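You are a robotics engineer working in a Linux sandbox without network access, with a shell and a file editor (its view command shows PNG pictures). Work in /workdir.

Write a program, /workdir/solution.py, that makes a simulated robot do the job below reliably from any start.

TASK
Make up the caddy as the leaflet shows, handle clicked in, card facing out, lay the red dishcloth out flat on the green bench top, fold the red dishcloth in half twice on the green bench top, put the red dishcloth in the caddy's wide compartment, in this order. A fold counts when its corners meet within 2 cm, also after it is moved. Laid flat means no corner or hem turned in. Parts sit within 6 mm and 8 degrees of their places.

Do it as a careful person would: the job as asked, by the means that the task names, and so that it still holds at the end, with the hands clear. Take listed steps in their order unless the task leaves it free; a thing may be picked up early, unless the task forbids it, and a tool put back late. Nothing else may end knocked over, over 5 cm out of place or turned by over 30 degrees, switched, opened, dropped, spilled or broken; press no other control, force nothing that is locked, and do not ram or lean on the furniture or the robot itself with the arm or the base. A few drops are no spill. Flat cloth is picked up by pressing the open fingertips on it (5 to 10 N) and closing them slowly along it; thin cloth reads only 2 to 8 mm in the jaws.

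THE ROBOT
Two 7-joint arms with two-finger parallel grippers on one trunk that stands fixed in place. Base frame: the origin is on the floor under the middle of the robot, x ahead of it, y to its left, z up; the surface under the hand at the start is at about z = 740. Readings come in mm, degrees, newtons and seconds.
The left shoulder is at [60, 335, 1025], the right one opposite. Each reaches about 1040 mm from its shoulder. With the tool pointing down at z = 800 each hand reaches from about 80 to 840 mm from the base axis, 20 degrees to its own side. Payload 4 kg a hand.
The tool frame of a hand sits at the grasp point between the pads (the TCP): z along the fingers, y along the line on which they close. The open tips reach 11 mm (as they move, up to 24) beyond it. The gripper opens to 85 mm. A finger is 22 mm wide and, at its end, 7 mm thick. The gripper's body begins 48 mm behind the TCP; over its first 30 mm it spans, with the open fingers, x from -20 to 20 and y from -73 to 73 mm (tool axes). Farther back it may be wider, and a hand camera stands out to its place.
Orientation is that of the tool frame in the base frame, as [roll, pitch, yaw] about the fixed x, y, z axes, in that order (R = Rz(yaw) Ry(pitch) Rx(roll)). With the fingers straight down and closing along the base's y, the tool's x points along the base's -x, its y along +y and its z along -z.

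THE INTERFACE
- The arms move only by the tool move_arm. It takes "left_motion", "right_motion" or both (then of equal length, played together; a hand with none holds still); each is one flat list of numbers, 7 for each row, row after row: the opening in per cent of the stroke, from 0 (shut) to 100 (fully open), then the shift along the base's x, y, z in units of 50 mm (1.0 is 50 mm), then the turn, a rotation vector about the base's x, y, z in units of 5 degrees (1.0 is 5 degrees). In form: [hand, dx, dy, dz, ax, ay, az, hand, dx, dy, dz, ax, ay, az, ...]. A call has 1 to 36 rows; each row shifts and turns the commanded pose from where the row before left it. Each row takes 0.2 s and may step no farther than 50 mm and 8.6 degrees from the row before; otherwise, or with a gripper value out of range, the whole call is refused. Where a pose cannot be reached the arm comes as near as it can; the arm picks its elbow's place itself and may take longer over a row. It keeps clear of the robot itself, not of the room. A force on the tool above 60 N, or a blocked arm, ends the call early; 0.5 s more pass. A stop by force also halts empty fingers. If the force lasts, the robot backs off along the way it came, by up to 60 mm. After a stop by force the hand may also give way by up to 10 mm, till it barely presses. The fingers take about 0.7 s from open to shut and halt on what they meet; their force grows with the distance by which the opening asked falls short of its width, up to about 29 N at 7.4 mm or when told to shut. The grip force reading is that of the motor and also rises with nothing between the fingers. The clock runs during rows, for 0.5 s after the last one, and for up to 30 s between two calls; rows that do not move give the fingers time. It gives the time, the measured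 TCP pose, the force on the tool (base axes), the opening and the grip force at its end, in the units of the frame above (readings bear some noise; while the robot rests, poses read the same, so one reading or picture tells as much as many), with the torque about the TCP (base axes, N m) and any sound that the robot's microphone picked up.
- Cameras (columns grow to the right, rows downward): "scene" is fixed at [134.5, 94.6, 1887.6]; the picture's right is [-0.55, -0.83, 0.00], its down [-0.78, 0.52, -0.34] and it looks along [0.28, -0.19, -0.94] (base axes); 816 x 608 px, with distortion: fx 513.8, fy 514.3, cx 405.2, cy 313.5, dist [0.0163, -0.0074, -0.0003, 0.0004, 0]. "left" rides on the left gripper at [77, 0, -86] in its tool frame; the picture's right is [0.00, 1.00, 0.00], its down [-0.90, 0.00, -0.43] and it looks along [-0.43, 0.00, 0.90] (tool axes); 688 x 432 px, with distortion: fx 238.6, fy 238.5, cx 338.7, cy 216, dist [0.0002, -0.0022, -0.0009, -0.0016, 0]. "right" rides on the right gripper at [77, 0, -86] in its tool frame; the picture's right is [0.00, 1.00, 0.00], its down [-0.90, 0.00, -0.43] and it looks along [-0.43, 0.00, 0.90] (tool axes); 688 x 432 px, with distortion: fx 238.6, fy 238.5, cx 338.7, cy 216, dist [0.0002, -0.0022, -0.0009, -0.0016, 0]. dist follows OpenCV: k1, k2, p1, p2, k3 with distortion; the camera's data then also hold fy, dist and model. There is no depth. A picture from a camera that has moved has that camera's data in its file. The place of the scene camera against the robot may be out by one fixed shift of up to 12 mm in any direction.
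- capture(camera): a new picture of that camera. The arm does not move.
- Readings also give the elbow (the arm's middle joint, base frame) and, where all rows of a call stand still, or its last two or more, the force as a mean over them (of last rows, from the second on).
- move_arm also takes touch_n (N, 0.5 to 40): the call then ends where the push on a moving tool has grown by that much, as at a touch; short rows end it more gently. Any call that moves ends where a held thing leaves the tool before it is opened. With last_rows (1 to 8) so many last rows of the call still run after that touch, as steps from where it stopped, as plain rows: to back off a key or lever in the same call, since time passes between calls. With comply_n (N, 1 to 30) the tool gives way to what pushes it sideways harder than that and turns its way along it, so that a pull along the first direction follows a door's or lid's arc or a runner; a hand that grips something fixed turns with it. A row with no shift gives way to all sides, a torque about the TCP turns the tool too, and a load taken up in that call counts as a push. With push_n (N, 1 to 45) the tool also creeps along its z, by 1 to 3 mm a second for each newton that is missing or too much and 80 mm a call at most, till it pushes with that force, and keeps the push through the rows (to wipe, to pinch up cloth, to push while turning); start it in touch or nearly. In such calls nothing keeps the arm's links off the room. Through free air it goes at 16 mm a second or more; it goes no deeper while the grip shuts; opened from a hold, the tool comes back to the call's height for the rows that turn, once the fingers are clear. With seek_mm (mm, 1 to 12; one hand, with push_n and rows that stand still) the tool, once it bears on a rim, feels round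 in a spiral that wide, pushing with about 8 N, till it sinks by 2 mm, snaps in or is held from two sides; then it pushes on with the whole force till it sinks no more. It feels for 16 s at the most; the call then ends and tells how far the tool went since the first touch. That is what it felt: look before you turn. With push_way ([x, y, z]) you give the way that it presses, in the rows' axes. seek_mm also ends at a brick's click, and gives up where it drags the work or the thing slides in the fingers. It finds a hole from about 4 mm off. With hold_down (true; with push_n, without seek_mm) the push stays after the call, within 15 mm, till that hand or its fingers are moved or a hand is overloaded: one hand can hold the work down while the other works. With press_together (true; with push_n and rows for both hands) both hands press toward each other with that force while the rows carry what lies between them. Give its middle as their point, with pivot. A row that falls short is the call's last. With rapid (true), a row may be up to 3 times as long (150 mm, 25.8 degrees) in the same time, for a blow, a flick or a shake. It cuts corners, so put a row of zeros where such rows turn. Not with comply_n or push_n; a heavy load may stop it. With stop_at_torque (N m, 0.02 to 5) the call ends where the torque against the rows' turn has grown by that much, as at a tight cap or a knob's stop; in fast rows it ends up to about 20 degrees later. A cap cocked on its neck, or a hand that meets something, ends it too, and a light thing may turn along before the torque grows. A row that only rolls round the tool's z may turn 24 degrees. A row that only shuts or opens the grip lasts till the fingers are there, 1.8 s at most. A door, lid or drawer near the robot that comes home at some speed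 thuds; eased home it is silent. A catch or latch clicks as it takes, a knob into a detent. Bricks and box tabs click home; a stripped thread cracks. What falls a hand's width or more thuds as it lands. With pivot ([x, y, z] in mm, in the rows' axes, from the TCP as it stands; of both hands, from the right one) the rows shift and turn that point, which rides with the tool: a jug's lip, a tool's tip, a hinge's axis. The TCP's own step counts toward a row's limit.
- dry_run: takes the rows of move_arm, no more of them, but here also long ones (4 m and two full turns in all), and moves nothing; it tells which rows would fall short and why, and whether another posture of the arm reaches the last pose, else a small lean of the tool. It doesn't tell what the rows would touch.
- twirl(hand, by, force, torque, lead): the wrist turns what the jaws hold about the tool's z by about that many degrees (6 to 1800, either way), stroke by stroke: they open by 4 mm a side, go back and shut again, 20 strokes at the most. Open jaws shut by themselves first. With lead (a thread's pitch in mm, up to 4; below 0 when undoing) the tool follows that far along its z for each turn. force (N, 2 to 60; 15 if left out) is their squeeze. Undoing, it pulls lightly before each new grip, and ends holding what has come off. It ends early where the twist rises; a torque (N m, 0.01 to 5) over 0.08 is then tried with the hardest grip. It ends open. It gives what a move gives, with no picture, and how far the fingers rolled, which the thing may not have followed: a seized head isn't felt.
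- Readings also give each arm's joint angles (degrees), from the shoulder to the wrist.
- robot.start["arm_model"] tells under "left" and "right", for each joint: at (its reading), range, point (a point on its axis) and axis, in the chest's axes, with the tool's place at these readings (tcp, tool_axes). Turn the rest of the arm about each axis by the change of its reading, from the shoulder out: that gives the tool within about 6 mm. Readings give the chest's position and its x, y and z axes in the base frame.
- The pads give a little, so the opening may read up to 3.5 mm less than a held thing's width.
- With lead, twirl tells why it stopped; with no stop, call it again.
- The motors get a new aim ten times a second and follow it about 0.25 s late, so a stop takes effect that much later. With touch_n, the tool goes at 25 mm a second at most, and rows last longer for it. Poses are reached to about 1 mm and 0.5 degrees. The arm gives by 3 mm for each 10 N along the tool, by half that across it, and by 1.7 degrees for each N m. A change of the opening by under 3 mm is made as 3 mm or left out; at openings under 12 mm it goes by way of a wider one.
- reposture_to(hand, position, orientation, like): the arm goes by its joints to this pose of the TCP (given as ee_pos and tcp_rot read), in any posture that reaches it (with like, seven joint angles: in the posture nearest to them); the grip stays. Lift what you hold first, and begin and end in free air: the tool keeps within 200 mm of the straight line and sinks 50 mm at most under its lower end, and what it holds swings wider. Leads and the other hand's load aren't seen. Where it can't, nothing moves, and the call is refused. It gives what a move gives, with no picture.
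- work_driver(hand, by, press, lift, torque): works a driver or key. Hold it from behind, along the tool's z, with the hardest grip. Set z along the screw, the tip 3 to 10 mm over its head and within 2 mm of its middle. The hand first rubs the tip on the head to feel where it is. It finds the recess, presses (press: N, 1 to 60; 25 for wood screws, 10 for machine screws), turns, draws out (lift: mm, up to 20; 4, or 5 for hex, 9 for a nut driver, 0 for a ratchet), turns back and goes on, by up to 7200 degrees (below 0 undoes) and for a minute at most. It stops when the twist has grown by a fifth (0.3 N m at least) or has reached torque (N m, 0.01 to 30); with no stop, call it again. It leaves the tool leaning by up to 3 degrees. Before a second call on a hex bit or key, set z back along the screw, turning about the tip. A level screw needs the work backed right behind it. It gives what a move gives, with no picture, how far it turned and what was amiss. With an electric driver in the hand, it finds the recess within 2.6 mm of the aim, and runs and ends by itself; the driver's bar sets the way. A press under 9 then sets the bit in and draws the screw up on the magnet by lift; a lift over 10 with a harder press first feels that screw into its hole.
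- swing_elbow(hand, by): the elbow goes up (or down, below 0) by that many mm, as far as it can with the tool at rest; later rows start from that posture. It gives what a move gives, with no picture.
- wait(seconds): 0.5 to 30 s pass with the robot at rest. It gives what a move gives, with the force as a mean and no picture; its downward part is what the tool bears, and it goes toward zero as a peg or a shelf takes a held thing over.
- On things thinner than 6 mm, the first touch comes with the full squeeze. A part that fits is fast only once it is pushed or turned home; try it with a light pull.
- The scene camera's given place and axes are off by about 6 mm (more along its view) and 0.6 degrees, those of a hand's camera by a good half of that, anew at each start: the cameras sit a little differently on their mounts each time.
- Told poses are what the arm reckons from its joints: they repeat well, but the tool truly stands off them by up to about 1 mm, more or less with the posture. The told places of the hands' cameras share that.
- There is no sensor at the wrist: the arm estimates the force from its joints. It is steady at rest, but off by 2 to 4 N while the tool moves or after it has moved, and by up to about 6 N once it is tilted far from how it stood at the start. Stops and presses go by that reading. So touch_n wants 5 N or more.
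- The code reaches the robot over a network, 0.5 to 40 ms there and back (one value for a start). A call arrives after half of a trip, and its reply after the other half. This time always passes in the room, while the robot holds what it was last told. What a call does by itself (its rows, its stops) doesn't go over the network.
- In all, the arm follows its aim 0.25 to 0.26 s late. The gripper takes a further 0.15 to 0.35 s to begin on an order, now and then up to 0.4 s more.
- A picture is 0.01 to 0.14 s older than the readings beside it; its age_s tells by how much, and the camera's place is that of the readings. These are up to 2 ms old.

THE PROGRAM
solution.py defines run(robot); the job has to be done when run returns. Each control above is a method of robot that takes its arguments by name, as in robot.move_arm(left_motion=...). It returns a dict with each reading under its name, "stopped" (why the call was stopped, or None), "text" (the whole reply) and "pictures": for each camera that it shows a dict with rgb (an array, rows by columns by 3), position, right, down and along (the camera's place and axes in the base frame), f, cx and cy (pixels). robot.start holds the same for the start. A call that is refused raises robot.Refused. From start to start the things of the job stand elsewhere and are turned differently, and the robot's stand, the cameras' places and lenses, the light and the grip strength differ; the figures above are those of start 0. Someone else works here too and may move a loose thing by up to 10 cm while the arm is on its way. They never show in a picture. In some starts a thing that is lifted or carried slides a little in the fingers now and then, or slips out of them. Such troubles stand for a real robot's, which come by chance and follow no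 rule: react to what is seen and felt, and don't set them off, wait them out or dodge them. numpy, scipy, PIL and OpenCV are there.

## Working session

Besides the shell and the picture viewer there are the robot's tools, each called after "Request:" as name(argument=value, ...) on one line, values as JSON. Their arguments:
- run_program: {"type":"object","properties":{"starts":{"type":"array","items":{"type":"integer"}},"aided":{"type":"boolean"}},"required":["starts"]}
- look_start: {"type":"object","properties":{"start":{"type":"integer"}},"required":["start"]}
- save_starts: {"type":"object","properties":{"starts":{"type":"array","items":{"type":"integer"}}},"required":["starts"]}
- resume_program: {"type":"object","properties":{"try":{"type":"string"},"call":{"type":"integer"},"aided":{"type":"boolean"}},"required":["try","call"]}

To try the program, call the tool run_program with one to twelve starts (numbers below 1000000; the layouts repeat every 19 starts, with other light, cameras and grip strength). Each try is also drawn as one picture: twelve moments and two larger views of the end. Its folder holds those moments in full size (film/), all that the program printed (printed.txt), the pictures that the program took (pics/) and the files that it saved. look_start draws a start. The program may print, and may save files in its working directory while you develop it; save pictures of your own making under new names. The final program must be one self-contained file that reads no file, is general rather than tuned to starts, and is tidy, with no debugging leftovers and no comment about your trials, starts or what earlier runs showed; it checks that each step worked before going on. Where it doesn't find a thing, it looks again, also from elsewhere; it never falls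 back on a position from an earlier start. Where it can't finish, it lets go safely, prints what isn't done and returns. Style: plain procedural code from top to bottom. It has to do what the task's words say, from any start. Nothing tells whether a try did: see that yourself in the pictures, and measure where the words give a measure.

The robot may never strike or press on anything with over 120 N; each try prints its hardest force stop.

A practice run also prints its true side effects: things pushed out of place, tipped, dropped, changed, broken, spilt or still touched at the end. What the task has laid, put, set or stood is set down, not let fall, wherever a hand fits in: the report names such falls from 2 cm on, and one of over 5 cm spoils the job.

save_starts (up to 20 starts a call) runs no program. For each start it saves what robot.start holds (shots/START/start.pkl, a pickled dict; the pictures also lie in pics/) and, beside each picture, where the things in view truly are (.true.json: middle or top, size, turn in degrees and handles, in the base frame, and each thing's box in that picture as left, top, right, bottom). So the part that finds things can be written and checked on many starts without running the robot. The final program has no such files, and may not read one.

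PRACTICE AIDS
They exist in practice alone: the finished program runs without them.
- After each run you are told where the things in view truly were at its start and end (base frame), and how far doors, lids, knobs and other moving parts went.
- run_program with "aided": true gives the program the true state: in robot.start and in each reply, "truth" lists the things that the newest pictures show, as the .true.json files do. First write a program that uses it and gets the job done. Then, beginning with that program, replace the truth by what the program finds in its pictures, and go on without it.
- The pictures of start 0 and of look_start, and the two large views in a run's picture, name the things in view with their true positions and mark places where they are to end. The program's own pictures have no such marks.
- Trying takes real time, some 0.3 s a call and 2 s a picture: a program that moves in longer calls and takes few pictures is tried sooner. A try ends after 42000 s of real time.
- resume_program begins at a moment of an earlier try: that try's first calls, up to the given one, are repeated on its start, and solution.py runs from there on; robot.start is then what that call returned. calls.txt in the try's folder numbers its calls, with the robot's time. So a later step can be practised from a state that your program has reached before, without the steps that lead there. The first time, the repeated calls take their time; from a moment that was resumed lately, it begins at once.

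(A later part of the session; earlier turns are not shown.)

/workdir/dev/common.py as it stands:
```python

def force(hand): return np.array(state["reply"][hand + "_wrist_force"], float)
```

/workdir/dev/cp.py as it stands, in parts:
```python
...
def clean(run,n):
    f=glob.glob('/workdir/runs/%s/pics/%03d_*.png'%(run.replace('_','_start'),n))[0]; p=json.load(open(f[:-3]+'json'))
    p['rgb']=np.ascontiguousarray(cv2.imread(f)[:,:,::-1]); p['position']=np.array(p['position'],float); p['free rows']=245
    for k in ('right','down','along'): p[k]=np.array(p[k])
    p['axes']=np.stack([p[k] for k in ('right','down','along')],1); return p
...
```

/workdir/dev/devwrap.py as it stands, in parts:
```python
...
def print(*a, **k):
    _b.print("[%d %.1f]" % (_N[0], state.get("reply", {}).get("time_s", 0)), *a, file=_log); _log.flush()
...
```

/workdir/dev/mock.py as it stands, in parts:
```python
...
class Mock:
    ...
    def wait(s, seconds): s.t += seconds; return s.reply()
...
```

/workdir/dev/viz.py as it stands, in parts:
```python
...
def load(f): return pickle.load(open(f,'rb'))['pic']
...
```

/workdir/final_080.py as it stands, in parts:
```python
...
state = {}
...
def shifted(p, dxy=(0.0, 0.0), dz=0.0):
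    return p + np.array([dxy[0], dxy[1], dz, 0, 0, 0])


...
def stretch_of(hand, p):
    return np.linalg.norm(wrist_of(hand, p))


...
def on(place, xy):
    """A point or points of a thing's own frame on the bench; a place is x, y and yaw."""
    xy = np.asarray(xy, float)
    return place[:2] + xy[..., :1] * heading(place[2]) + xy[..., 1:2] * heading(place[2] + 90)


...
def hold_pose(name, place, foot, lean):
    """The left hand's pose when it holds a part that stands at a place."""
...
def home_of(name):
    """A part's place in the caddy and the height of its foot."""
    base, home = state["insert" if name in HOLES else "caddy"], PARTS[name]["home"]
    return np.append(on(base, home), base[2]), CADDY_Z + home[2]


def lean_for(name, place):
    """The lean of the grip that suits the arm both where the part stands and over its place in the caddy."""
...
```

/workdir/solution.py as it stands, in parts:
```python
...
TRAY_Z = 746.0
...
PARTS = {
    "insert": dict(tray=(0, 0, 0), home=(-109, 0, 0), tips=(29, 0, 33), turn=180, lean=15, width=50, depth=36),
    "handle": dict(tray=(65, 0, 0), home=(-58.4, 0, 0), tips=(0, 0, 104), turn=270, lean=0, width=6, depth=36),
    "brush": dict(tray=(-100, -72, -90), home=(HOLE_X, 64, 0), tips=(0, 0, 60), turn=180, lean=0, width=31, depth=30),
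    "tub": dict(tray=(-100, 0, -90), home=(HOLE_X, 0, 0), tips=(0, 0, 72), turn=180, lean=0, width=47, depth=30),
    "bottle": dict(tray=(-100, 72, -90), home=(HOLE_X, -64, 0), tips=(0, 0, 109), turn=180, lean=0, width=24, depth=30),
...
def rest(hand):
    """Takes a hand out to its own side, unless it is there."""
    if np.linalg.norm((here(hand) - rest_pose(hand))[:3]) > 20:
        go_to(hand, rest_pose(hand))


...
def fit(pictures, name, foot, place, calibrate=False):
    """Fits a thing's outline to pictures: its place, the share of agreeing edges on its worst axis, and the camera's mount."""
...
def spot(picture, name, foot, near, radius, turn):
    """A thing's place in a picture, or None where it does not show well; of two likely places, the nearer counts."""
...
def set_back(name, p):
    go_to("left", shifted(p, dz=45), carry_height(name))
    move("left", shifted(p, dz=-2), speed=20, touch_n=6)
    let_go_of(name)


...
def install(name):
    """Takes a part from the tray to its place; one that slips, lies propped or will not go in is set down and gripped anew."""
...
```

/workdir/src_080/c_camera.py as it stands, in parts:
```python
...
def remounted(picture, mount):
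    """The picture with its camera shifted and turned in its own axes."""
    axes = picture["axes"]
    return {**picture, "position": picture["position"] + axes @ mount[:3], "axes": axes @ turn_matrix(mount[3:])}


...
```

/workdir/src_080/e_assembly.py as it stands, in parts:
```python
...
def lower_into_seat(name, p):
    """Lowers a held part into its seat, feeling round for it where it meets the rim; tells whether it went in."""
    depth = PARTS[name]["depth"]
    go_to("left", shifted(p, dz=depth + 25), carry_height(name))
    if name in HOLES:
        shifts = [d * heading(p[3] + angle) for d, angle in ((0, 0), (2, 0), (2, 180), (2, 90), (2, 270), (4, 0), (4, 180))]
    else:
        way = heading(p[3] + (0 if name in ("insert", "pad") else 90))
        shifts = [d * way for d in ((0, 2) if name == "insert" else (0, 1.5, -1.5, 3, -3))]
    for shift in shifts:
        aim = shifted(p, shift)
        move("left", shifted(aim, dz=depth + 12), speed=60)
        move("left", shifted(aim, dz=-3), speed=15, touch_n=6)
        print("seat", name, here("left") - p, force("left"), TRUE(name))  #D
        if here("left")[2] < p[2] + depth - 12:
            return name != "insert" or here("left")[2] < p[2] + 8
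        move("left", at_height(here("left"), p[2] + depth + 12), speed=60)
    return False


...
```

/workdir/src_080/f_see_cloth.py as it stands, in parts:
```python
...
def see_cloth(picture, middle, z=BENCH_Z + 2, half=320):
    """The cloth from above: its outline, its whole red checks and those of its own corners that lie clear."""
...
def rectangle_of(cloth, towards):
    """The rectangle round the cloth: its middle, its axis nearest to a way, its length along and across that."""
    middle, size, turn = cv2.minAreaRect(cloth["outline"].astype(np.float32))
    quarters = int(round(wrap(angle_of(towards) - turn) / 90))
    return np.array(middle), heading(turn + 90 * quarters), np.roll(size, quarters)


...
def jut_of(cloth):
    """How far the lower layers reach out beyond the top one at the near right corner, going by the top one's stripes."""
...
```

View /workdir/pics/a.png

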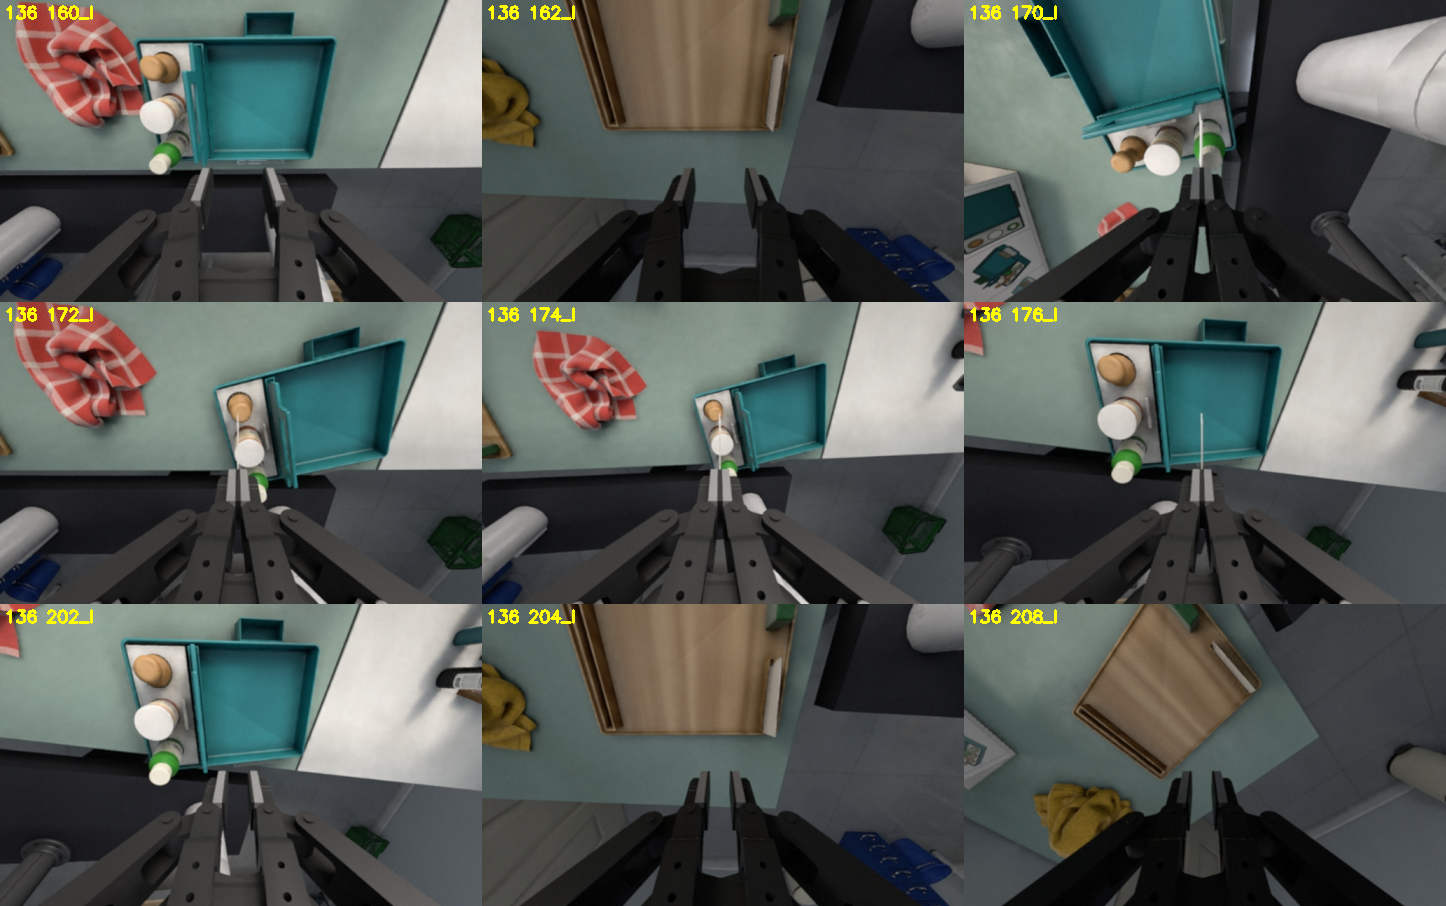

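```bash
cd /workdir; python - <<'E'
import numpy as np, importlib.util
sp=importlib.util.spec_from_file_location('s','/workdir/final_080.py'); s=importlib.util.module_from_spec(sp); sp.loader.exec_module(s)
for caddy in ([375,-245,-90.],[348+0,-341,-76.]):
    c=np.array(caddy); c[:2]=s.on(c,(0,-12)); s.state['caddy']=c
    lean=s.lean_for('card',np.array([281,446,-87.]))
    print(caddy,'lean',lean,[round(s.stretch_of('left',s.shifted(s.hold_pose('card',*s.home_of('card'),l),dz=40))) for l in (0,lean)])
E
cat dev/e43.py | head -60; cat dev/build.py; ls runs/080_start128/pics/*.png | tail -12 | xargs -n1 basename | tr '\n' ' '
```

```text
[375, -245, -90.0] lean 0 [674, 674]
[348, -341, -76.0] lean 18 [788, 684]
ATTEMPTS = 1; ROUNDS = 8; MORE = True
_T0 = _time.time(); _note = note
def note(reply):
    if _time.time() - _T0 > 55 * 60: raise RuntimeError("wall budget")
    return _note(reply)
def dev_main(robot):
    global install, fold_first
    c = robot.truth["teal caddy"]["centre"]
    if np.hypot(c[0] - 468, c[1] + 230) > 3: install = lambda name: None
    first = fold_first
    def fold_first(cloth):
        oc = np.array(T("red dishcloth")["own_corners"])
        ks = [k for k in range(4) if oc[k, 2] > BENCH_Z + 6.5]
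        for k in ks:
            corner = min(cloth["corners"], key=lambda c: np.linalg.norm(c["tip"] - oc[k, :2]))
            print("PAT", k, oc[k], corner["tip"]); rest("left")
            with suppress(Setback): smooth_corner(corner["tip"], -corner["inward"], BENCH_Z + 2)
        if ks: cloth = view_cloth(); print("PATTED", lies_flat(cloth))
        return first(cloth)
    real_run(robot)
import sys, glob, re
src = ''.join(open(f).read() for f in sorted(glob.glob('/workdir/src/*.py')))
if len(sys.argv) > 1:
    src = src.replace('def run(robot):', 'def real_run(robot):') + open('/workdir/dev/devwrap.py').read() + open('/workdir/dev/common.py').read() + ''.join(open(a).read() for a in sys.argv[1:])
else:
    src = re.sub(r'(?m)^.*  #D\n', '', src)
compile(src, 'solution.py', 'exec')
open('/workdir/solution.py', 'w').write(src)
552_left.png 554_right.png 570_left.png 575_left.png 576_right.png 578_left.png 579_right.png 592_left.png 596_right.png 607_right.png 610_left.png 626_right.png 
```

```bash
cd /workdir; sed -n 215,547p src/g_cloth.py
```

```text
    The fingers point back along the cloth, since a bend at their tips shifts the layers against each other.
    """
    low = BENCH_Z + 15 + TIP * heading(lean)[0]
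    return [(-32, y, 795 + length, 0), (-30, y, 722 + length, -8), (32, y, 688 + length, 0.8 * lean),
            (145, y, low + 7, lean), (end, y, low, lean)]


def spreading_out(way, top, end=272):
    """The path on which cloth is laid down by its hem; going ahead, it is drawn in over the bench's front edge."""
    if way[0] > 0:
        path = (-32, top, 0), (-32, 955, 0), (70, 872, 5), (200, 810, 15), (end - 10, 803, 20), (end, 790, 20), (end, 767, 0)
    else:
        path = (355, 1008, 0), (295, 975, 0), (98, 805, -20), (88, 790, -20), (88, 767, 0)
    return [(x, lane(), z, lean) for x, z, lean in path]


def plan_carry(places, turns, path, lean=0.0):
    """The poses at which to pinch two places and the yaws at which to lay them down along a path, if the arms can."""
    line = places["left"] - places["right"]
    span = np.linalg.norm(line)
    for left_yaw, right_yaw in ((270, 90), (270, 270), (90, 90), (90, 270))[:3 + (span > 225)]:
        yaws, spots = {"left": left_yaw, "right": right_yaw}, {}
        for hand, side in SIDE_OF.items():
            wanted, easy = yaws[hand] + turns[hand], easy_yaw(hand, places[hand])
            yaw = np.clip(wanted, easy - 158, easy + 158)
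            toe = side * toe_in(span, yaws) * unit(line)
            p = touch_pose(hand, places[hand], yaw, lean * left_of(-unit(line)) - toe)
            if abs(yaw - wanted) < 15 and not cramped(hand, p):
                spots[hand] = p
        if len(spots) == 2:
            coming, going = approach(spots), as_paths(lifting(spots, yaws, path[0][2]) + laying(path, span, yaws))
            if can_follow({hand: coming[hand] + going[hand] for hand in HANDS}):
                return spots, yaws
    return None


def plan_across(right, left, insets, path, lean=0.0):
    """The plan for carrying the cloth by a line across it, pinched so far in from the line's ends."""
    along = unit(left - right)
    places = {"right": right + insets[0] * along, "left": left - insets[1] * along}
    return plan_carry(places, dict.fromkeys(HANDS, wrap(angle_of(along) - 90)), path, lean)


def carry(yaws, path, longest=0.0):
    """Lets the cloth hang from both hands, draws it taut up to a longest span, and lays it down along a path."""
    top = path[0][2]
    move_both(as_paths(lifting({hand: here(hand) for hand in HANDS}, yaws, top)), speed=180)
    span = longest or hand_span() - 2
    if longest > hand_span() + 12:
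        taut = abreast(np.array([state["middle"][0], lane()]), longest, top, yaws)
        if move_both(as_paths([taut]), speed=25, touch_n=7)["stopped"]:
            span = hand_span() - 8
        print("stretch", longest, hand_span(), force("left"), force("right"))  #D
    stations = laying(path, span, yaws)
    move_both(as_paths(stations[:1]), speed=180)
    print("hangs", [(here(h), width(h)) for h in HANDS]); TC()  #D
    move_both(as_paths(stations[1:]), speed=140)
    print("laid", [(here(h), width(h)) for h in HANDS]); TC()  #D


# ---------------------------------------------------------------- laying the cloth out

def lay_by_hem(cloth, last_way):
    """Takes the best hem, other than the one held last, near both its ends and lays the cloth out; gives the way."""
    choices = [(hem["worth"] + 25 * way[0] - 10 * (hem["into"] @ way) + 60 * min(0, hem["into"] @ last_way), hem, way)
               for hem in hems_of(cloth) for way in (AHEAD, -AHEAD)
               if hem["into"] @ way < 0.45 and all(is_clear(p["place"], p["into"]) for p in hem["pinches"])]
    for _, hem, way in sorted(choices, key=lambda choice: -choice[0]):
        print("hem", [(p["place"], p["merit"]) for p in hem["pinches"]], "len %d worth %d" % (hem["length"], _), way)  #D
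        pinches = dict(zip(HANDS, hem["pinches"][::-int(way[0])]))
        path = spreading_out(way, 1020 if hem["length"] > SIDE - 45 else 1080)
        plan = plan_carry({hand: pinches[hand]["place"] for hand in HANDS},
                          {hand: wrap(angle_of(pinches[hand]["into"]) - angle_of(-way)) for hand in HANDS}, path)
        if plan:
            pinch(plan[0])
            carry(plan[1], path, hem["length"] + 2)
            spread(way)
            return way
    return None


def trail(cloth, place, along, opening):
    """Lets the cloth hang by a place and draws it to one side, so that its lowest corner trails; gives the hand."""
    hand = "left" if place[1] > 0 else "right"
    way = SIDE_OF[hand] * LEFTWARD
    turn = angle_of(-way) - angle_of(tip_of(cloth, place - cloth["middle"])["inward"])
    start, end = state["middle"] - 160 * way, state["middle"] + 215 * way
    yaw, last = min(((y, y + turn + k) for y in angle_of(along) + 90 + np.arange(-540, 541, 180) for k in (-360, 0, 360)),
                    key=lambda yaws: abs(yaws[1] - yaws[0]) + abs(yaws[1] - 180 - 90 * SIDE_OF[hand]) / 2 + 100 * sum(
                        twist_of(hand, pose(xy, 0, y)) for xy, y in ((place, yaws[0]), (start, yaws[1]), (end, yaws[1]))))
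    print("trail", hand, place, yaw, last)  #D
    pinch({hand: touch_pose(hand, place, yaw)}, opening)
    travel(hand, shifted(here(hand), dz=200), pose(start, 1165, last))
    TC()  #D
    travel(hand, pose(state["middle"] + 80 * way, 960, last), pose(end, 860, last), speed=180)
    return hand


def open_out(cloth, place, along, opening=42.0):
    """Trails the cloth from one hand, takes it near its tail with the other, and lays it down stretched between them.

    Where the tail is too short for that, the cloth is left lying with its tail drawn out.
    """
    hand = trail(cloth, place, along, opening)
    free, way = other(hand), SIDE_OF[hand] * LEFTWARD
    set_opening(free, 85)
    tail = state["middle"] - 60 * way
    cloth = see_cloth(look(free, [*tail, BENCH_Z], 970, 180), tail)
    SHOW(cloth)  #D
    if cloth is None:
        raise Slipped("the dishcloth is not where it was drawn to")
    held = here(hand)[:3] + TIP * tool_axes(here(hand))[:, 2]
    beside = [c for c in cloth["corners"] if 235 < np.linalg.norm(held - [*c["tip"], BENCH_Z]) < SIDE and free_hem(cloth, c)[0] > 60]
    if beside:
        place, along = place_by_corner(cloth, beside[0])
    else:
        place, along = place_by_tail(cloth, tip_of(cloth, -way)["tip"])
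    if np.linalg.norm(place - held[:2]) < 170 or not is_clear(place, along):
        print("no trail")  #D
        travel(hand, at_height(shifted(here(hand), -20 * way), 790))
        return release([hand], 50)
    print("second", len(beside), place, along, np.linalg.norm(held - [*place, BENCH_Z]))  #D
    pinch({free: touch_pose(free, place, nearest_yaw(free, place, angle_of(along) + 90, near=180 + 90 * SIDE_OF[free]))})
    turn = wrap(90 - angle_of(here("left") - here("right")))
    yaws = {h: np.clip(here(h)[3] + turn, 180 - 55 * side - 150, 180 - 55 * side + 150) for h, side in SIDE_OF.items()}
    carry(yaws, spreading_out(AHEAD, 1100, 295), min(np.linalg.norm(held - [*place, BENCH_Z]) + 10, 320))
    release(HANDS, 50)


def turn_over(cloth):
    """Lays the cloth on its other face, with a deep flap on top that falls open when it is next lifted."""
    middle, way, size = rectangle_of(cloth, AHEAD)
    line = middle - (size[0] / 2 - 95) * way
    ticks = section(cloth, line, left_of(way))[0]
    path = drawing_in(170, lane(), 260)
    plan = plan_across(line + ticks[0] * left_of(way), line + ticks[-1] * left_of(way), (16, 16), path)
    if plan:
        print("turn over")  #D
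        pinch(plan[0])
        carry(plan[1], path)
        release(HANDS)


def clear_places(cloth):
    """The places by the cloth's corners that a hand is free to pinch, or else one on the side towards the free bench."""
    places = [place_by_corner(cloth, corner) for corner in cloth["corners"] + [tip_of(cloth)]]
    return [p for p in places if is_clear(*p)] or [place_by_corner(cloth, tip_of(cloth, state["middle"] - cloth["middle"]))]


def mark_curls(cloth):
    """Marks the near corners that stand up, and tells whether there are any; they would end outermost in the fold.

    Seen from the opposite side, such a corner reaches out farther than seen from its own.
    """
    way, views = rectangle_of(cloth, AHEAD)[1], {}
    with suppress(Setback):
        for hand, side in SIDE_OF.items():
            set_opening(hand, 85)
            picture = look(hand, [*(cloth["middle"] + [-40, 230 * side]), BENCH_Z], 1000, 180)
            views[side] = see_cloth(picture, cloth["middle"]) or cloth
        for corner in cloth["corners"]:
            side = 1 if corner["inward"] @ left_of(way) < 0 else -1
            if corner["inward"] @ way > 0:
                own, opposite = (overhang(views[s], corner["tip"], way, side * left_of(way)) for s in (side, -side))
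                print("curl", side, "%.1f %.1f" % (own, opposite))  #D
                corner["curled"] = opposite - own > 6
    return any(corner["curled"] for corner in cloth["corners"])


def lay_out_flat():
    """Works on the cloth until it is seen to lie flat; gives that view. A narrow pinch takes one layer of several."""
    way, best, stale, curls = np.zeros(2), 0.0, 0, 0
    while True:
        cloth = view_cloth()
        if lies_flat(cloth):
            if curls == 3 or state["rounds"] == ROUNDS or not mark_curls(cloth):
                return cloth
            print("Laying the dishcloth out once more, as a corner stands up.")
            best, curls = 0.0, curls + 1
        if state["rounds"] == ROUNDS:
            raise Trouble("the dishcloth does not come to lie flat")
        state["rounds"] += 1
        share = cloth["area"] / SIDE ** 2
        best, stale = (share, 0) if share > best + 0.03 else (best, stale + 1)
        try:
            if is_pack(cloth) and stale % 3 < 2 and is_clear(*place_on_top(cloth)):
                print("unfold")  #D
                way = AHEAD
                open_out(cloth, *place_on_top(cloth), opening=34)
            elif stale > 2 and share > 0.85:
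                way, best = AHEAD, 0.0
                turn_over(cloth)
            else:
                way = None if stale > 2 else lay_by_hem(cloth, way)
                if way is None:
                    way, best = AHEAD, 0.0 if stale > 2 else best
                    places = clear_places(cloth)
                    open_out(cloth, *places[stale % len(places)])
            state["cloth"] = np.array([state["middle"][0] + 10, lane()])
        except Setback as setback:
            print(f"Setting the dishcloth down, as {setback}.")
            way = np.zeros(2)
            put_cloth_down()


# ---------------------------------------------------------------- folding and stowing

def check_folded(cloth, breadth, leeway):
    """Makes sure that the cloth is a rectangle of half its length and this breadth, with no layer jutting out."""
    size = rectangle_of(cloth, AHEAD)[2]
    print("FOLDED", size, "%.2f" % (cloth["area"] / (SIDE / 2 * breadth)), "jut %.1f" % jut_of(cloth)); TC()  #D
    gap = max(jut_of(cloth) - 2, size[0] - SIDE / 2 - 3, size[1] - breadth - 7)
    if gap > leeway or cloth["area"] < 0.43 * SIDE * breadth:
        raise Setback(f"its corners do not meet: it measures {size[0]:.0f} by {size[1]:.0f} mm and a layer juts {gap:.0f} mm")
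    return cloth


def plan_fold(line, insets, path):
    plan = plan_across(*line, insets, path)
    if not plan:
        raise Setback("the arms do not reach the dishcloth's middle line")
    return plan


def fold(yaws, path):
    """Lays cloth that is held by its middle line down in half, with the fold ahead; gives the view of it."""
    carry(yaws, path)
    release(HANDS)
    state["cloth"] = np.array([state["front"] + path[-1][0] - 60, path[-1][1]])
    return view_cloth(z=1000)


def fold_first(cloth):
    path = drawing_in(117, lane(), max(195, 480 - state["front"]))
    spots, yaws = plan_fold(fold_line(cloth, AHEAD), (16, 16), path)
    pinch(spots)
    return check_folded(fold(yaws, path), SIDE, 17)


def fold_second(cloth, leeway):
    line, path = fold_line(cloth, -LEFTWARD), drawing_in(105, 40, max(180, 440 - state["front"]), -32)
    spots, yaws = plan_fold(line, (27, 14), path)
    pinch_doubled(spots, *layer_offset(cloth, *line))
    return check_folded(fold(yaws, path), SIDE / 2, leeway)


def stow(cloth):
    """Draws the caddy up to the folded cloth, takes the cloth by its fold and draws it in over the caddy's rim.

    The near fingers stay on the flat of the cloth while the far ones push all its layers up against them.
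    """
    rest("left")
    bring_caddy(np.array([state["front"] + 165, cloth["outline"][:, 1].min() - 200, -180]), BY_POCKET, state["caddy"][:2])
    cloth = check_folded(view_cloth(z=1000), SIDE / 2, 17)
    middle, way, _ = rectangle_of(cloth, AHEAD)
    lip = middle + (section(cloth, middle, way)[0][-1] - 20) * way
    ticks = section(cloth, lip - 20 * way, left_of(way))[0]
    x, y = on(state["caddy"], (155, 0)) - [state["front"], 0]
    path = [(x - 35, lane(), 925, 0), (x - 35, y, 925, 0), (x - 35, y, 868, 0), (x + 15, y, 832, 0), (x + 65, y, 787, 0), (x + 132, y, 778, 0)]
    plan = plan_across(lip + ticks[0] * left_of(way), lip + ticks[-1] * left_of(way), (20, 20), path, -5)
    if not plan:
        raise Setback("the arms do not reach the dishcloth's fold")
    pinch(plan[0], opening=72, press=6, drift=-35 * way)
    carry(plan[1], path)
    release(HANDS)
    state["cloth"] = on(state["caddy"], (60, 0))
    cloth = check_folded(view_cloth("right", 980), SIDE / 2, 15)
    if np.abs(cloth["outline"] - on(state["caddy"], (50, 0))).max() > 112:
        raise Setback("the dishcloth does not lie within the wide compartment")


def clear_caddy():
    """Takes the cloth out of the caddy, if it lies there, and stands the caddy aside."""
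    cloth = view_cloth("right")
    middle = on(state["caddy"], (60, 0))
    places = np.argwhere(cv2.erode(cloth["mask"], disc(25)))[:, ::-1] + cloth["origin"]
    distances = np.linalg.norm(places - middle, axis=1)
    if np.any(distances < 55):
        pinch({"right": shifted(touch_pose("right", places[distances.argmin()], 180), dz=10)}, 36)
        travel("right", at_height(here("right"), 1170))
        put_cloth_down()
    park_caddy()


def fold_and_stow_cloth():
    """Lays the cloth out, folds it twice and stows it; where a step goes wrong, begins anew with laying it out.

    A fold has to look the neater, the more attempts and rounds of laying out are left for doing it again.
    """
    stowing = False
    for attempt in range(ATTEMPTS):
        try:
            if stowing:
                clear_caddy()
            stowing = False
            state["step"] = 1
            cloth = lay_out_flat()
            print("FLAT"); TC()  #D
            state["step"] = 2
            spent = max(attempt / (ATTEMPTS - 1), state["rounds"] / ROUNDS)
            cloth = fold_second(fold_first(cloth), 10 + 5 * spent ** 2)
            state["step"], stowing = 3, True
            return stow(cloth)
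        except Setback as setback:
            print(f"Beginning anew with the dishcloth, as {setback}.")
            put_cloth_down()
    raise Trouble("the dishcloth does not stay folded")


# ---------------------------------------------------------------- the job

def let_go_safely():
    """Sets down whatever is held and takes the hands clear, as far as the arms allow."""
    try:
        if state["step"] == 0 and "left" in state["holds"]:
            set_back(*state["taken"])
        put_cloth_down()
    except (Trouble, state["robot"].Refused):
        grip(HANDS, 85)


def run(robot):
    state.clear()
    state.update(robot=robot, step=0, rounds=0, holds={}, mount={hand: np.zeros(6) for hand in HANDS},
                 opening={hand: 85.0 for hand in HANDS})
    note(robot.start)
    try:
        make_up_caddy()
        fold_and_stow_cloth()
        print("Done: the caddy is made up and the folded dishcloth lies in its wide compartment.")
    except (Trouble, robot.Refused) as trouble:
        let_go_safely()
        print(f"Stopped, as {trouble}. Not done: {'; '.join(STEPS[state['step']:])}.")
```

```bash
cd /workdir; python - <<'E'
f='src/e_assembly.py'; s=open(f).read()
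old='''    """Lowers a held part into its seat, feeling round for it where it meets the rim; tells whether it went in."""
    depth = PARTS[name]["depth"]
'''
new='''    """Lowers a held part into its seat, if in reach with this grip, feeling round the rim; tells whether it went in."""
    depth = PARTS[name]["depth"]
    if stretch_of("left", shifted(p, dz=depth + 12)) > 730:
        return False
'''
assert s.count(old)==1; open(f,'w').write(s.replace(old,new))
E
python dev/build.py; cp solution.py cand_081.py
cat >> solution.py <<'E'


import time as _time
_T0, _note, _lower = _time.time(), note, lower_into_seat
def note(reply):
    if _time.time() - _T0 > 26 * 60: raise RuntimeError("wall budget")
    return _note(reply)
def lower_into_seat(name, p):
    went = _lower(name, p)
    print(name, "stretch", round(stretch_of("left", shifted(p, dz=40))), "went in", went, "wall", round(_time.time() - _T0))
    return went
def park_caddy():
    raise RuntimeError("practice: assembly only")
E
cat dev/cp.py
```

```text
import sys,glob,json,cv2,numpy as np
sys.path.insert(0,'/workdir')
import dev.viz as V
L=V.lib()
def clean(run,n):
    f=glob.glob('/workdir/runs/%s/pics/%03d_*.png'%(run.replace('_','_start'),n))[0]; p=json.load(open(f[:-3]+'json'))
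    p['rgb']=np.ascontiguousarray(cv2.imread(f)[:,:,::-1]); p['position']=np.array(p['position'],float); p['free rows']=245
    for k in ('right','down','along'): p[k]=np.array(p[k])
    p['axes']=np.stack([p[k] for k in ('right','down','along')],1); return p
def aim(p):
    s=p['along']*0.95-p['down']*0.3; return (p['position']+s*(740-p['position'][2])/s[2])[:2]
```

Request:
run_program(starts=[136], aided=true)

```text
start 136: the program crashed; ended at 360 s after 193 calls; force stops 0; side effects: none; picture: runs/081_start136/film.png
truly, at the start (base frame, mm): teal caddy middle [438.0, -163.0, 760.0], turned 178.0 degrees; white caddy insert middle [450.0, 404.0, 771.0], turned 3.0 degrees; dish gel bottle middle [347.0, 471.0, 810.0], turned -87.0 degrees; scouring powder tub middle [351.0, 399.0, 796.0], turned -87.0 degrees; pot brush middle [354.0, 327.0, 790.0], turned -87.0 degrees; combo price card middle [281.0, 446.0, 773.0], turned -87.0 degrees; green scouring pad middle [286.0, 334.0, 771.0], turned -87.0 degrees; teal caddy handle middle [515.0, 408.0, 811.0], turned 3.0 degrees; red dishcloth middle [417.0, 52.0, 758.0], its own corners [[378.0, 103.0, 741.0], [349.0, -29.0, 742.0], [440.0, -38.0, 787.0], [492.0, 121.0, 741.0]], 34% lying open; green bench top top [620.0, 65.0, 740.0], turned 90.0 degrees; caddy's wide compartment top [388.0, -150.0, 744.0], turned 178.0 degrees; caddy parts tray middle [400.0, 402.0, 755.0], turned -87.0 degrees; caddy leaflet middle [773.0, 38.0, 873.0], turned -102.0 degrees; yellow t-shirt middle [748.0, 460.0, 772.0], its own corners (two of the hem, then the upper outer ends) [[669.0, 455.0, 741.0], [741.0, 463.0, 741.0], [797.0, 361.0, 741.0], [693.0, 537.0, 741.0]], the middle of its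 top edge [832.0, 437.0, 745.0], 20% lying open
truly, at the end (base frame, mm): teal caddy middle [370.0, -243.0, 760.0], turned 0.0 degrees; white caddy insert middle [263.0, -257.0, 769.0], turned 0.0 degrees; dish gel bottle middle [256.0, -323.0, 808.0], turned 1.0 degrees; scouring powder tub middle [255.0, -255.0, 794.0], turned -1.0 degrees; pot brush middle [255.0, -192.0, 788.0], turned -2.0 degrees; combo price card middle [419.0, -363.0, 779.0], turned 0.0 degrees; green scouring pad middle [419.0, -134.0, 777.0], turned 0.0 degrees; teal caddy handle middle [312.0, -254.0, 809.0], turned 0.0 degrees; red dishcloth middle [417.0, 51.0, 758.0], its own corners [[378.0, 103.0, 741.0], [349.0, -29.0, 742.0], [430.0, -76.0, 741.0], [492.0, 121.0, 741.0]], 36% lying open; green bench top top [620.0, 65.0, 740.0], turned 90.0 degrees; caddy's wide compartment top [420.0, -254.0, 744.0], turned 0.0 degrees; trial disinfectant bottle middle [510.0, -855.0, 806.0], turned 40.0 degrees; caddy leaflet middle [773.0, 38.0, 873.0], turned -102.0 degrees; trial toilet cleaner bottle middle [595.0, -844.0, 815.0], turned -70.0 degrees
insert stretch 503 went in True wall 208
handle stretch 610 went in True wall 286
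brush stretch 591 went in True wall 359
tub stretch 556 went in True wall 426
bottle stretch 536 went in True wall 493
card stretch 643 went in True wall 567
pad stretch 597 went in True wall 762
Traceback (most recent call last):
  File "solution.py", line 1719, in run
    make_up_caddy()
    ~~~~~~~~~~~~~^^
  File "solution.py", line 880, in make_up_caddy
    park_caddy()
    ~~~~~~~~~~^^
  File "solution.py", line 1737, in park_caddy
    raise RuntimeError("practice: assembly only")
RuntimeError: practice: assembly only
```

```bash
cd /workdir; cp final_080.py solution.py
```

```text
(no output)
```

```bash
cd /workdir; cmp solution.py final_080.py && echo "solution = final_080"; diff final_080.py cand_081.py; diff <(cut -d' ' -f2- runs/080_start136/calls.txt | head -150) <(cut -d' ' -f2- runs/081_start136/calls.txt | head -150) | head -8
```

```text
solution = final_080
736c736
<     """Lowers a held part into its seat, feeling round for it where it meets the rim; tells whether it went in."""
---
>     """Lowers a held part into its seat, if in reach with this grip, feeling round the rim; tells whether it went in."""
737a738,739
>     if stretch_of("left", shifted(p, dz=depth + 12)) > 730:
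>         return False
3c3
< 18.1 s move_arm
---
> 18.2 s move_arm
5,18c5,16
< 22.4 s move_arm
< 22.5 s capture
< 25.8 s move_arm
```

```bash
cd /workdir; cat src/c_camera.py | sed -n 1,54p; python - <<'E'
import sys; sys.path.insert(0,'/workdir')
import numpy as np, importlib.util
from dev.cp import clean
sp=importlib.util.spec_from_file_location('s','/workdir/cand_081.py'); s=importlib.util.module_from_spec(sp); sp.loader.exec_module(s)
P=[clean('080_136',n) for n in (43,46,48,51,53)]
for p in P: p['calibrated']=False
c=s.spot(P[0],'caddy',740.,np.array([375,-245,-90.]),100,15); print(c)
c,share,mount=s.fit(P,'caddy',740.,c,calibrate=True); print(c,share,mount)
s.state['insert']=1
def cal(n):
    p=s.remounted(clean('080_136',n),mount); p['calibrated']=True; return p
card=s.spot(cal(162),'card',746.,np.array([281,446,-87.]),100,15); print(card)
cad=s.spot(cal(176),'caddy',740.,np.array([336,-344,-76.]),100,15); print(cad)
tail='''

import time as _time
_T0, _note, _lower = _time.time(), note, lower_into_seat
def note(reply):
    if _time.time() - _T0 > 12 * 60: raise RuntimeError("wall budget")
    return _note(reply)
def lower_into_seat(name, p):
    went = _lower(name, p)
    print(name, "stretch", round(stretch_of("left", shifted(p, dz=40))), "went in", went, "wall", round(_time.time() - _T0))
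    return went
def run(robot):
    state.update(robot=robot, step=0, rounds=0, holds={"left": 1 / 3}, mount={"left": np.array(%r), "right": np.zeros(6)},
                 opening={"left": 0, "right": 85.0}, front=220.0, tray=np.array([450.0, 404.0, 3.0]), insert=np.array([310., -237., -76.]),
                 caddy=np.array(%r))
    note(robot.wait(seconds=0.5))
    state["taken"] = "card", hold_pose("card", np.array(%r), TRAY_Z, 0)
    if not lower_into_seat("card", hold_pose("card", *home_of("card"), 0)):
        set_back(*state["taken"])
        install("card")
    rest("left")
    raise RuntimeError("practice: card only")
''' % (mount.tolist(), cad.tolist(), card.tolist())
open('solution.py','w').write(open('cand_081.py').read()+tail)
E
python -c "compile(open('/workdir/solution.py').read(),'s','exec')"; sed -n 136,149p runs/080_start136/calls.txt
```

```text
# ---------------------------------------------------------------- cameras

def take(camera):
    """A new picture, with the camera's place and axes corrected for how it sits on its mount."""
    picture = dict(state["robot"].capture(camera=camera)["pictures"][camera])
    picture["position"] = np.asarray(picture["position"], float)
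    picture["axes"] = np.stack([picture[k] for k in ("right", "down", "along")], 1)
    picture["free rows"] = FINGER_ROW - 35 * (camera in state["holds"])
    picture["calibrated"] = state["mount"][camera].any()
    return remounted(picture, state["mount"][camera])


def remounted(picture, mount):
    """The picture with its camera shifted and turned in its own axes."""
    axes = picture["axes"]
    return {**picture, "position": picture["position"] + axes @ mount[:3], "axes": axes @ turn_matrix(mount[3:])}


def project(picture, points):
    """Pixels of points in the base frame; what lies behind the camera falls far outside."""
    local = (np.asarray(points, float) - picture["position"]) @ picture["axes"]
    depth = np.maximum(local[..., 2], 1e-3)
    x, y = np.clip(local[..., 0] / depth, -3, 3), np.clip(local[..., 1] / depth, -3, 3)
    k1, k2, p1, p2, k3 = picture["dist"]
    r2 = np.minimum(x * x + y * y, 4.0)
    gain = 1 + r2 * (k1 + r2 * (k2 + r2 * k3))
    u = picture["cx"] + picture["f"] * (x * gain + 2 * p1 * x * y + p2 * (r2 + 2 * x * x))
    v = picture["cy"] + picture["fy"] * (y * gain + p1 * (r2 + 2 * y * y) + 2 * p2 * x * y)
    return np.stack([u, v], -1)


def plan_view(picture, image, middle, half, z, step=1.0, unseen=0.0):
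    """An image laid onto a level plane; rows run along y and columns along x."""
    ticks = np.arange(-half, half + step / 2, step)
    x, y = np.meshgrid(middle[0] + ticks, middle[1] + ticks)
    uv = project(picture, np.stack([x, y, np.full_like(x, z)], -1)).astype(np.float32)
    return cv2.remap(image, uv[..., 0], uv[..., 1], cv2.INTER_LINEAR, borderValue=unseen)


def view_pose(hand, target, z, yaw):
    """The pose at a height from which a point shows amid the part of the picture that the fingers leave free."""
    p = pose(target, z, nearest_yaw(hand, target, yaw, 360))
    for _ in range(6):
        p = within_reach(hand, pose(p, z, p[3]))
        camera, sight = p[:3] + tool_axes(p) @ CAMERA_IN_TOOL, tool_axes(p) @ SIGHT_IN_TOOL
        p[:2] += (target - camera - sight * (target[2] - camera[2]) / sight[2])[:2]
    return p


def look(hand, target, z, yaw):
    go_to(hand, view_pose(hand, np.asarray(target, float), z, yaw))
    return take(hand)
[ 371.13915311 -210.39863879  -89.64752714]
[ 368.72446496 -210.08889115  -89.80949804] 0.9740932642487047 [ 1.37787216  2.43324727  3.04139782  0.02220614 -0.25504383  0.01545283]
[279.7631794  446.58974021 -87.18298073]
[ 336.52011043 -342.33473303  -76.49957023]
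136 252.8 s move_arm
137 254.0 s move_arm
138 255.9 s move_arm
139 260.1 s move_arm
140 260.1 s capture
141 264.4 s move_arm
142 264.5 s capture
143 266.1 s move_arm
144 266.2 s capture
145 268.5 s move_arm
146 268.5 s capture
147 272.6 s move_arm
148 274.6 s move_arm
149 275.9 s move_arm
```

```bash
cd /workdir; cat > dev/f21.py <<'E'
import sys,glob; sys.path.insert(0,'/workdir')
import numpy as np, importlib.util
from dev.cp import clean, aim
sp=importlib.util.spec_from_file_location('s','/workdir/cand_081.py'); s=importlib.util.module_from_spec(sp); sp.loader.exec_module(s)
mount=np.array([1.378,2.433,3.041,0.022,-0.255,0.015]); s.state['insert']=1
for n in (82,160,170,172,176):
    p=s.remounted(clean('080_136',n),mount); p['calibrated']=True
    print(n,p['position'].round(),s.spot(p,'caddy',740.,np.array([355,-270,-85.]),120,20))
for run,ss in (('079',(116,120,126,118,119,122,123,124,125)),('080',(127,129,130,131,132,133,135,128))):
    for st in ss:
        r='%s_%d'%(run,st); n=max(int(f.split('/')[-1][:3]) for f in glob.glob('runs/%s_start%d/pics/*.png'%(run,st)))
        p=clean(r,n); p['calibrated']=True
        try:
            c=s.see_cloth(p,aim(p)); size=s.rectangle_of(c,s.AHEAD)[2]; print(r,n,size.round(),'jut %.1f gap %.1f area %.2f'%(s.jut_of(c),max(s.jut_of(c)-2,size[0]-148,size[1]-152),c['area']/145**2))
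        except Exception as e: print(r,repr(e))
E
(python - < dev/f21.py > /tmp/f21.txt 2>&1 &); grep -n "def view_cloth" -A22 src/g_cloth.py
```

```text
5:def view_cloth(hand="left", z=1045.0):
6-    """The cloth as a hand sees it from above; looks again where it is not wholly in the picture."""
7-    set_opening(hand, 85)
8-    rest(other(hand))
9-    for rise in (0, 20, 70, 70):
10-        cloth = see_cloth(look(hand, [*state["cloth"], BENCH_Z], z + rise, 180), state["cloth"])
11-        SHOW(cloth)  #D
12-        state["cloth"] = state["middle"] if cloth is None else (cloth["outline"].min(0) + cloth["outline"].max(0)) / 2
13-        if cloth is not None and (cloth["whole"] or rise == 70):
14-            return cloth
15-    raise Trouble("the dishcloth is not to be seen")
16-
17-
18-def slide_fingers(hands, by, drift=None, **options):
19-    """Opens or shuts the fingers slowly by so much; the hands drift by a level step or sway in their places."""
20-    count = max(1, int(min(abs(np.clip(by, -state["opening"][hand], 85)) for hand in hands) / 4))
21-    plan = {}
22-    for hand in hands:
23-        opening = max(0, state["opening"][hand] + by)
24-        sway = 0.75 * tool_axes(here(hand))[:2, 1]
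25-        steps = [sway * (-1) ** i * (1 + (i > 0)) if drift is None else np.asarray(drift) / count for i in range(count)]
26-        plan[hand] = [row(hand, here(hand), shifted(here(hand), step), w)
27-                      for step, w in zip(steps, np.linspace(state["opening"][hand], opening, count + 1)[1:])]
```

Request:
resume_program(try="runs/080_start136", call=146, aided=true)

```text
start 136: the program crashed; ended at 304 s after 20 calls; force stops 0; side effects: none; picture: runs/082_start136/film.png
truly, at the start (base frame, mm): teal caddy middle [438.0, -163.0, 760.0], turned 178.0 degrees; white caddy insert middle [450.0, 404.0, 771.0], turned 3.0 degrees; dish gel bottle middle [347.0, 471.0, 810.0], turned -87.0 degrees; scouring powder tub middle [351.0, 399.0, 796.0], turned -87.0 degrees; pot brush middle [354.0, 327.0, 790.0], turned -87.0 degrees; combo price card middle [281.0, 446.0, 773.0], turned -87.0 degrees; green scouring pad middle [286.0, 334.0, 771.0], turned -87.0 degrees; teal caddy handle middle [515.0, 408.0, 811.0], turned 3.0 degrees; red dishcloth middle [417.0, 52.0, 758.0], its own corners [[378.0, 103.0, 741.0], [349.0, -29.0, 742.0], [440.0, -38.0, 787.0], [492.0, 121.0, 741.0]], 34% lying open; green bench top top [620.0, 65.0, 740.0], turned 90.0 degrees; caddy's wide compartment top [388.0, -150.0, 744.0], turned 178.0 degrees; caddy parts tray middle [400.0, 402.0, 755.0], turned -87.0 degrees; caddy leaflet middle [773.0, 38.0, 873.0], turned -102.0 degrees; yellow t-shirt middle [748.0, 460.0, 772.0], its own corners (two of the hem, then the upper outer ends) [[669.0, 455.0, 741.0], [741.0, 463.0, 741.0], [797.0, 361.0, 741.0], [693.0, 537.0, 741.0]], the middle of its top edge [832.0, 437.0, 745.0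], 20% lying open
truly, at the end (base frame, mm): teal caddy middle [348.0, -341.0, 760.0], turned -76.0 degrees; white caddy insert middle [312.0, -237.0, 769.0], turned -77.0 degrees; dish gel bottle middle [248.0, -245.0, 808.0], turned -77.0 degrees; scouring powder tub middle [309.0, -231.0, 794.0], turned -72.0 degrees; pot brush middle [371.0, -217.0, 788.0], turned -77.0 degrees; combo price card middle [281.0, 448.0, 782.0], turned -87.0 degrees; green scouring pad middle [286.0, 334.0, 771.0], turned -87.0 degrees; teal caddy handle middle [323.0, -288.0, 809.0], turned -77.0 degrees; red dishcloth middle [417.0, 52.0, 758.0], its own corners [[378.0, 103.0, 741.0], [348.0, -28.0, 743.0], [424.0, -66.0, 741.0], [492.0, 121.0, 741.0]], 35% lying open; caddy's wide compartment top [349.0, -393.0, 744.0], turned -76.0 degrees; caddy parts tray middle [400.0, 402.0, 755.0], turned -87.0 degrees; trial disinfectant bottle middle [510.0, -855.0, 806.0], turned 40.0 degrees; trial toilet cleaner bottle middle [595.0, -844.0, 815.0], turned -70.0 degrees; yellow t-shirt middle [748.0, 460.0, 772.0], its own corners (two of the hem, then the upper outer ends) [[669.0, 455.0, 741.0], [741.0, 463.0, 741.0], [797.0, 361.0, 741.0], [693.0, 537.0, 741.0]], the middle of its top edge [832.0, 437.0, 745.0], 20% lying open
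card stretch 786 went in False wall 530
Traceback (most recent call last):
  File "solution.py", line 1744, in run
    install("card")
    ~~~~~~~^^^^^^^^
  File "solution.py", line 823, in install
    place = find_part(name, place, missed)
  File "solution.py", line 813, in find_part
    return locate("left", name, TRAY_Z, near)
  File "solution.py", line 563, in locate
    raise Trouble(f"the {name} is not to be seen")
<run_path>.Trouble: the card is not to be seen
```

```bash
cd /workdir; cp final_080.py solution.py; cat /tmp/f21.txt
```

```text
82 [ 600.  412. 1047.] None
160 [ 425. -212. 1081.] [ 368.00989568 -210.95069832  -89.83161837]
170 [ 258. -334. 1034.] None
172 [ 424. -211. 1081.] [ 336.58145256 -342.236565    -76.59943676]
176 [ 374. -282. 1080.] [ 336.51431531 -342.33286342  -76.49990214]
079_116 651 [139. 162.] jut 12.3 gap 10.3 area 0.99
079_120 764 [151. 158.] jut 10.9 gap 8.9 area 1.09
079_126 351 [156. 156.] jut 10.4 gap 8.4 area 1.09
079_118 601 [147. 160.] jut 2.2 gap 7.8 area 1.04
079_119 681 [154. 157.] jut 13.5 gap 11.5 area 1.08
079_122 514 [150. 154.] jut 11.0 gap 9.0 area 0.99
079_123 349 [149. 159.] jut 13.5 gap 11.5 area 1.04
079_124 530 [156. 164.] jut 7.4 gap 12.3 area 1.10
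079_125 568 [139. 151.] jut 1.2 gap -0.8 area 0.93
080_127 377 [151. 157.] jut 8.0 gap 6.0 area 1.06
080_129 431 [140. 159.] jut 3.1 gap 7.0 area 0.99
080_130 409 [149. 154.] jut 8.0 gap 6.0 area 1.05
080_131 665 [149. 155.] jut 12.4 gap 10.4 area 1.04
080_132 555 [148. 156.] jut 7.4 gap 5.4 area 1.02
080_133 437 [142. 159.] jut 8.0 gap 7.2 area 0.98
080_135 369 [142. 156.] jut 7.4 gap 5.4 area 0.99
080_128 626 [151. 159.] jut 5.2 gap 7.0 area 1.05
```

```bash
cd /workdir; cmp solution.py final_080.py && echo same; ls runs/081_start136/pics/*.png | tail -12 | xargs -n1 basename | tr '\n' ' '; ls runs/082_start136/pics/*.png | xargs -n1 basename | tr '\n' ' '; sed -n 128,142p runs/080_start136/calls.txt; python - <<'E'
import glob,json,numpy as np,cv2
T=[]
for run in ('080_start136','081_start136'):
    for f in sorted(glob.glob('runs/%s/pics/*_left.json'%run)):
        p=json.load(open(f)); n=int(f.split('/')[-1][:3])
        if 150<=n<=182: print(run,n,np.round(p['position']),np.round(p['along'],2))
E
ls runs/080_start136/film
```

```text
same
158_left.png 161_left.png 168_left.png 179_right.png 190_right.png 192_right.png 194_right.png 205_right.png 207_right.png 211_left.png 213_left.png 221_left.png 177_left.png 187_left.png 189_left.png 191_left.png 193_left.png 195_left.png 198_left.png 200_left.png 128 238.2 s move_arm
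129 238.9 s move_arm
130 242.5 s move_arm
131 242.5 s capture
132 247.3 s move_arm
133 247.3 s capture
134 249.5 s move_arm
135 251.5 s move_arm
136 252.8 s move_arm
137 254.0 s move_arm
138 255.9 s move_arm
139 260.1 s move_arm
140 260.1 s capture
141 264.4 s move_arm
142 264.5 s capture
080_start136 151 [ 303. -170. 1105.] [-0.    0.43 -0.9 ]
080_start136 160 [ 428. -211. 1082.] [-0.43 -0.   -0.9 ]
080_start136 162 [ 354.  419. 1017.] [-0.02  0.43 -0.9 ]
080_start136 170 [ 260. -338. 1036.] [ 0.    0.43 -0.9 ]
080_start136 172 [ 427. -210. 1082.] [-0.43 -0.   -0.9 ]
080_start136 174 [ 432. -194. 1176.] [-0.39 -0.08 -0.92]
080_start136 176 [ 377. -279. 1081.] [-0.35 -0.27 -0.9 ]
081_start136 158 [ 429. -211. 1080.] [-0.44 -0.   -0.9 ]
081_start136 161 [ 354.  418. 1018.] [-0.02  0.43 -0.9 ]
081_start136 168 [ 257. -336. 1035.] [ 0.    0.43 -0.9 ]
00_0s.png
01_22s.png
02_44s.png
03_69s.png
04_89s.png
05_107s.png
06_133s.png
07_162s.png
08_193s.png
09_242s.png
10_287s.png
11_335s.png
```

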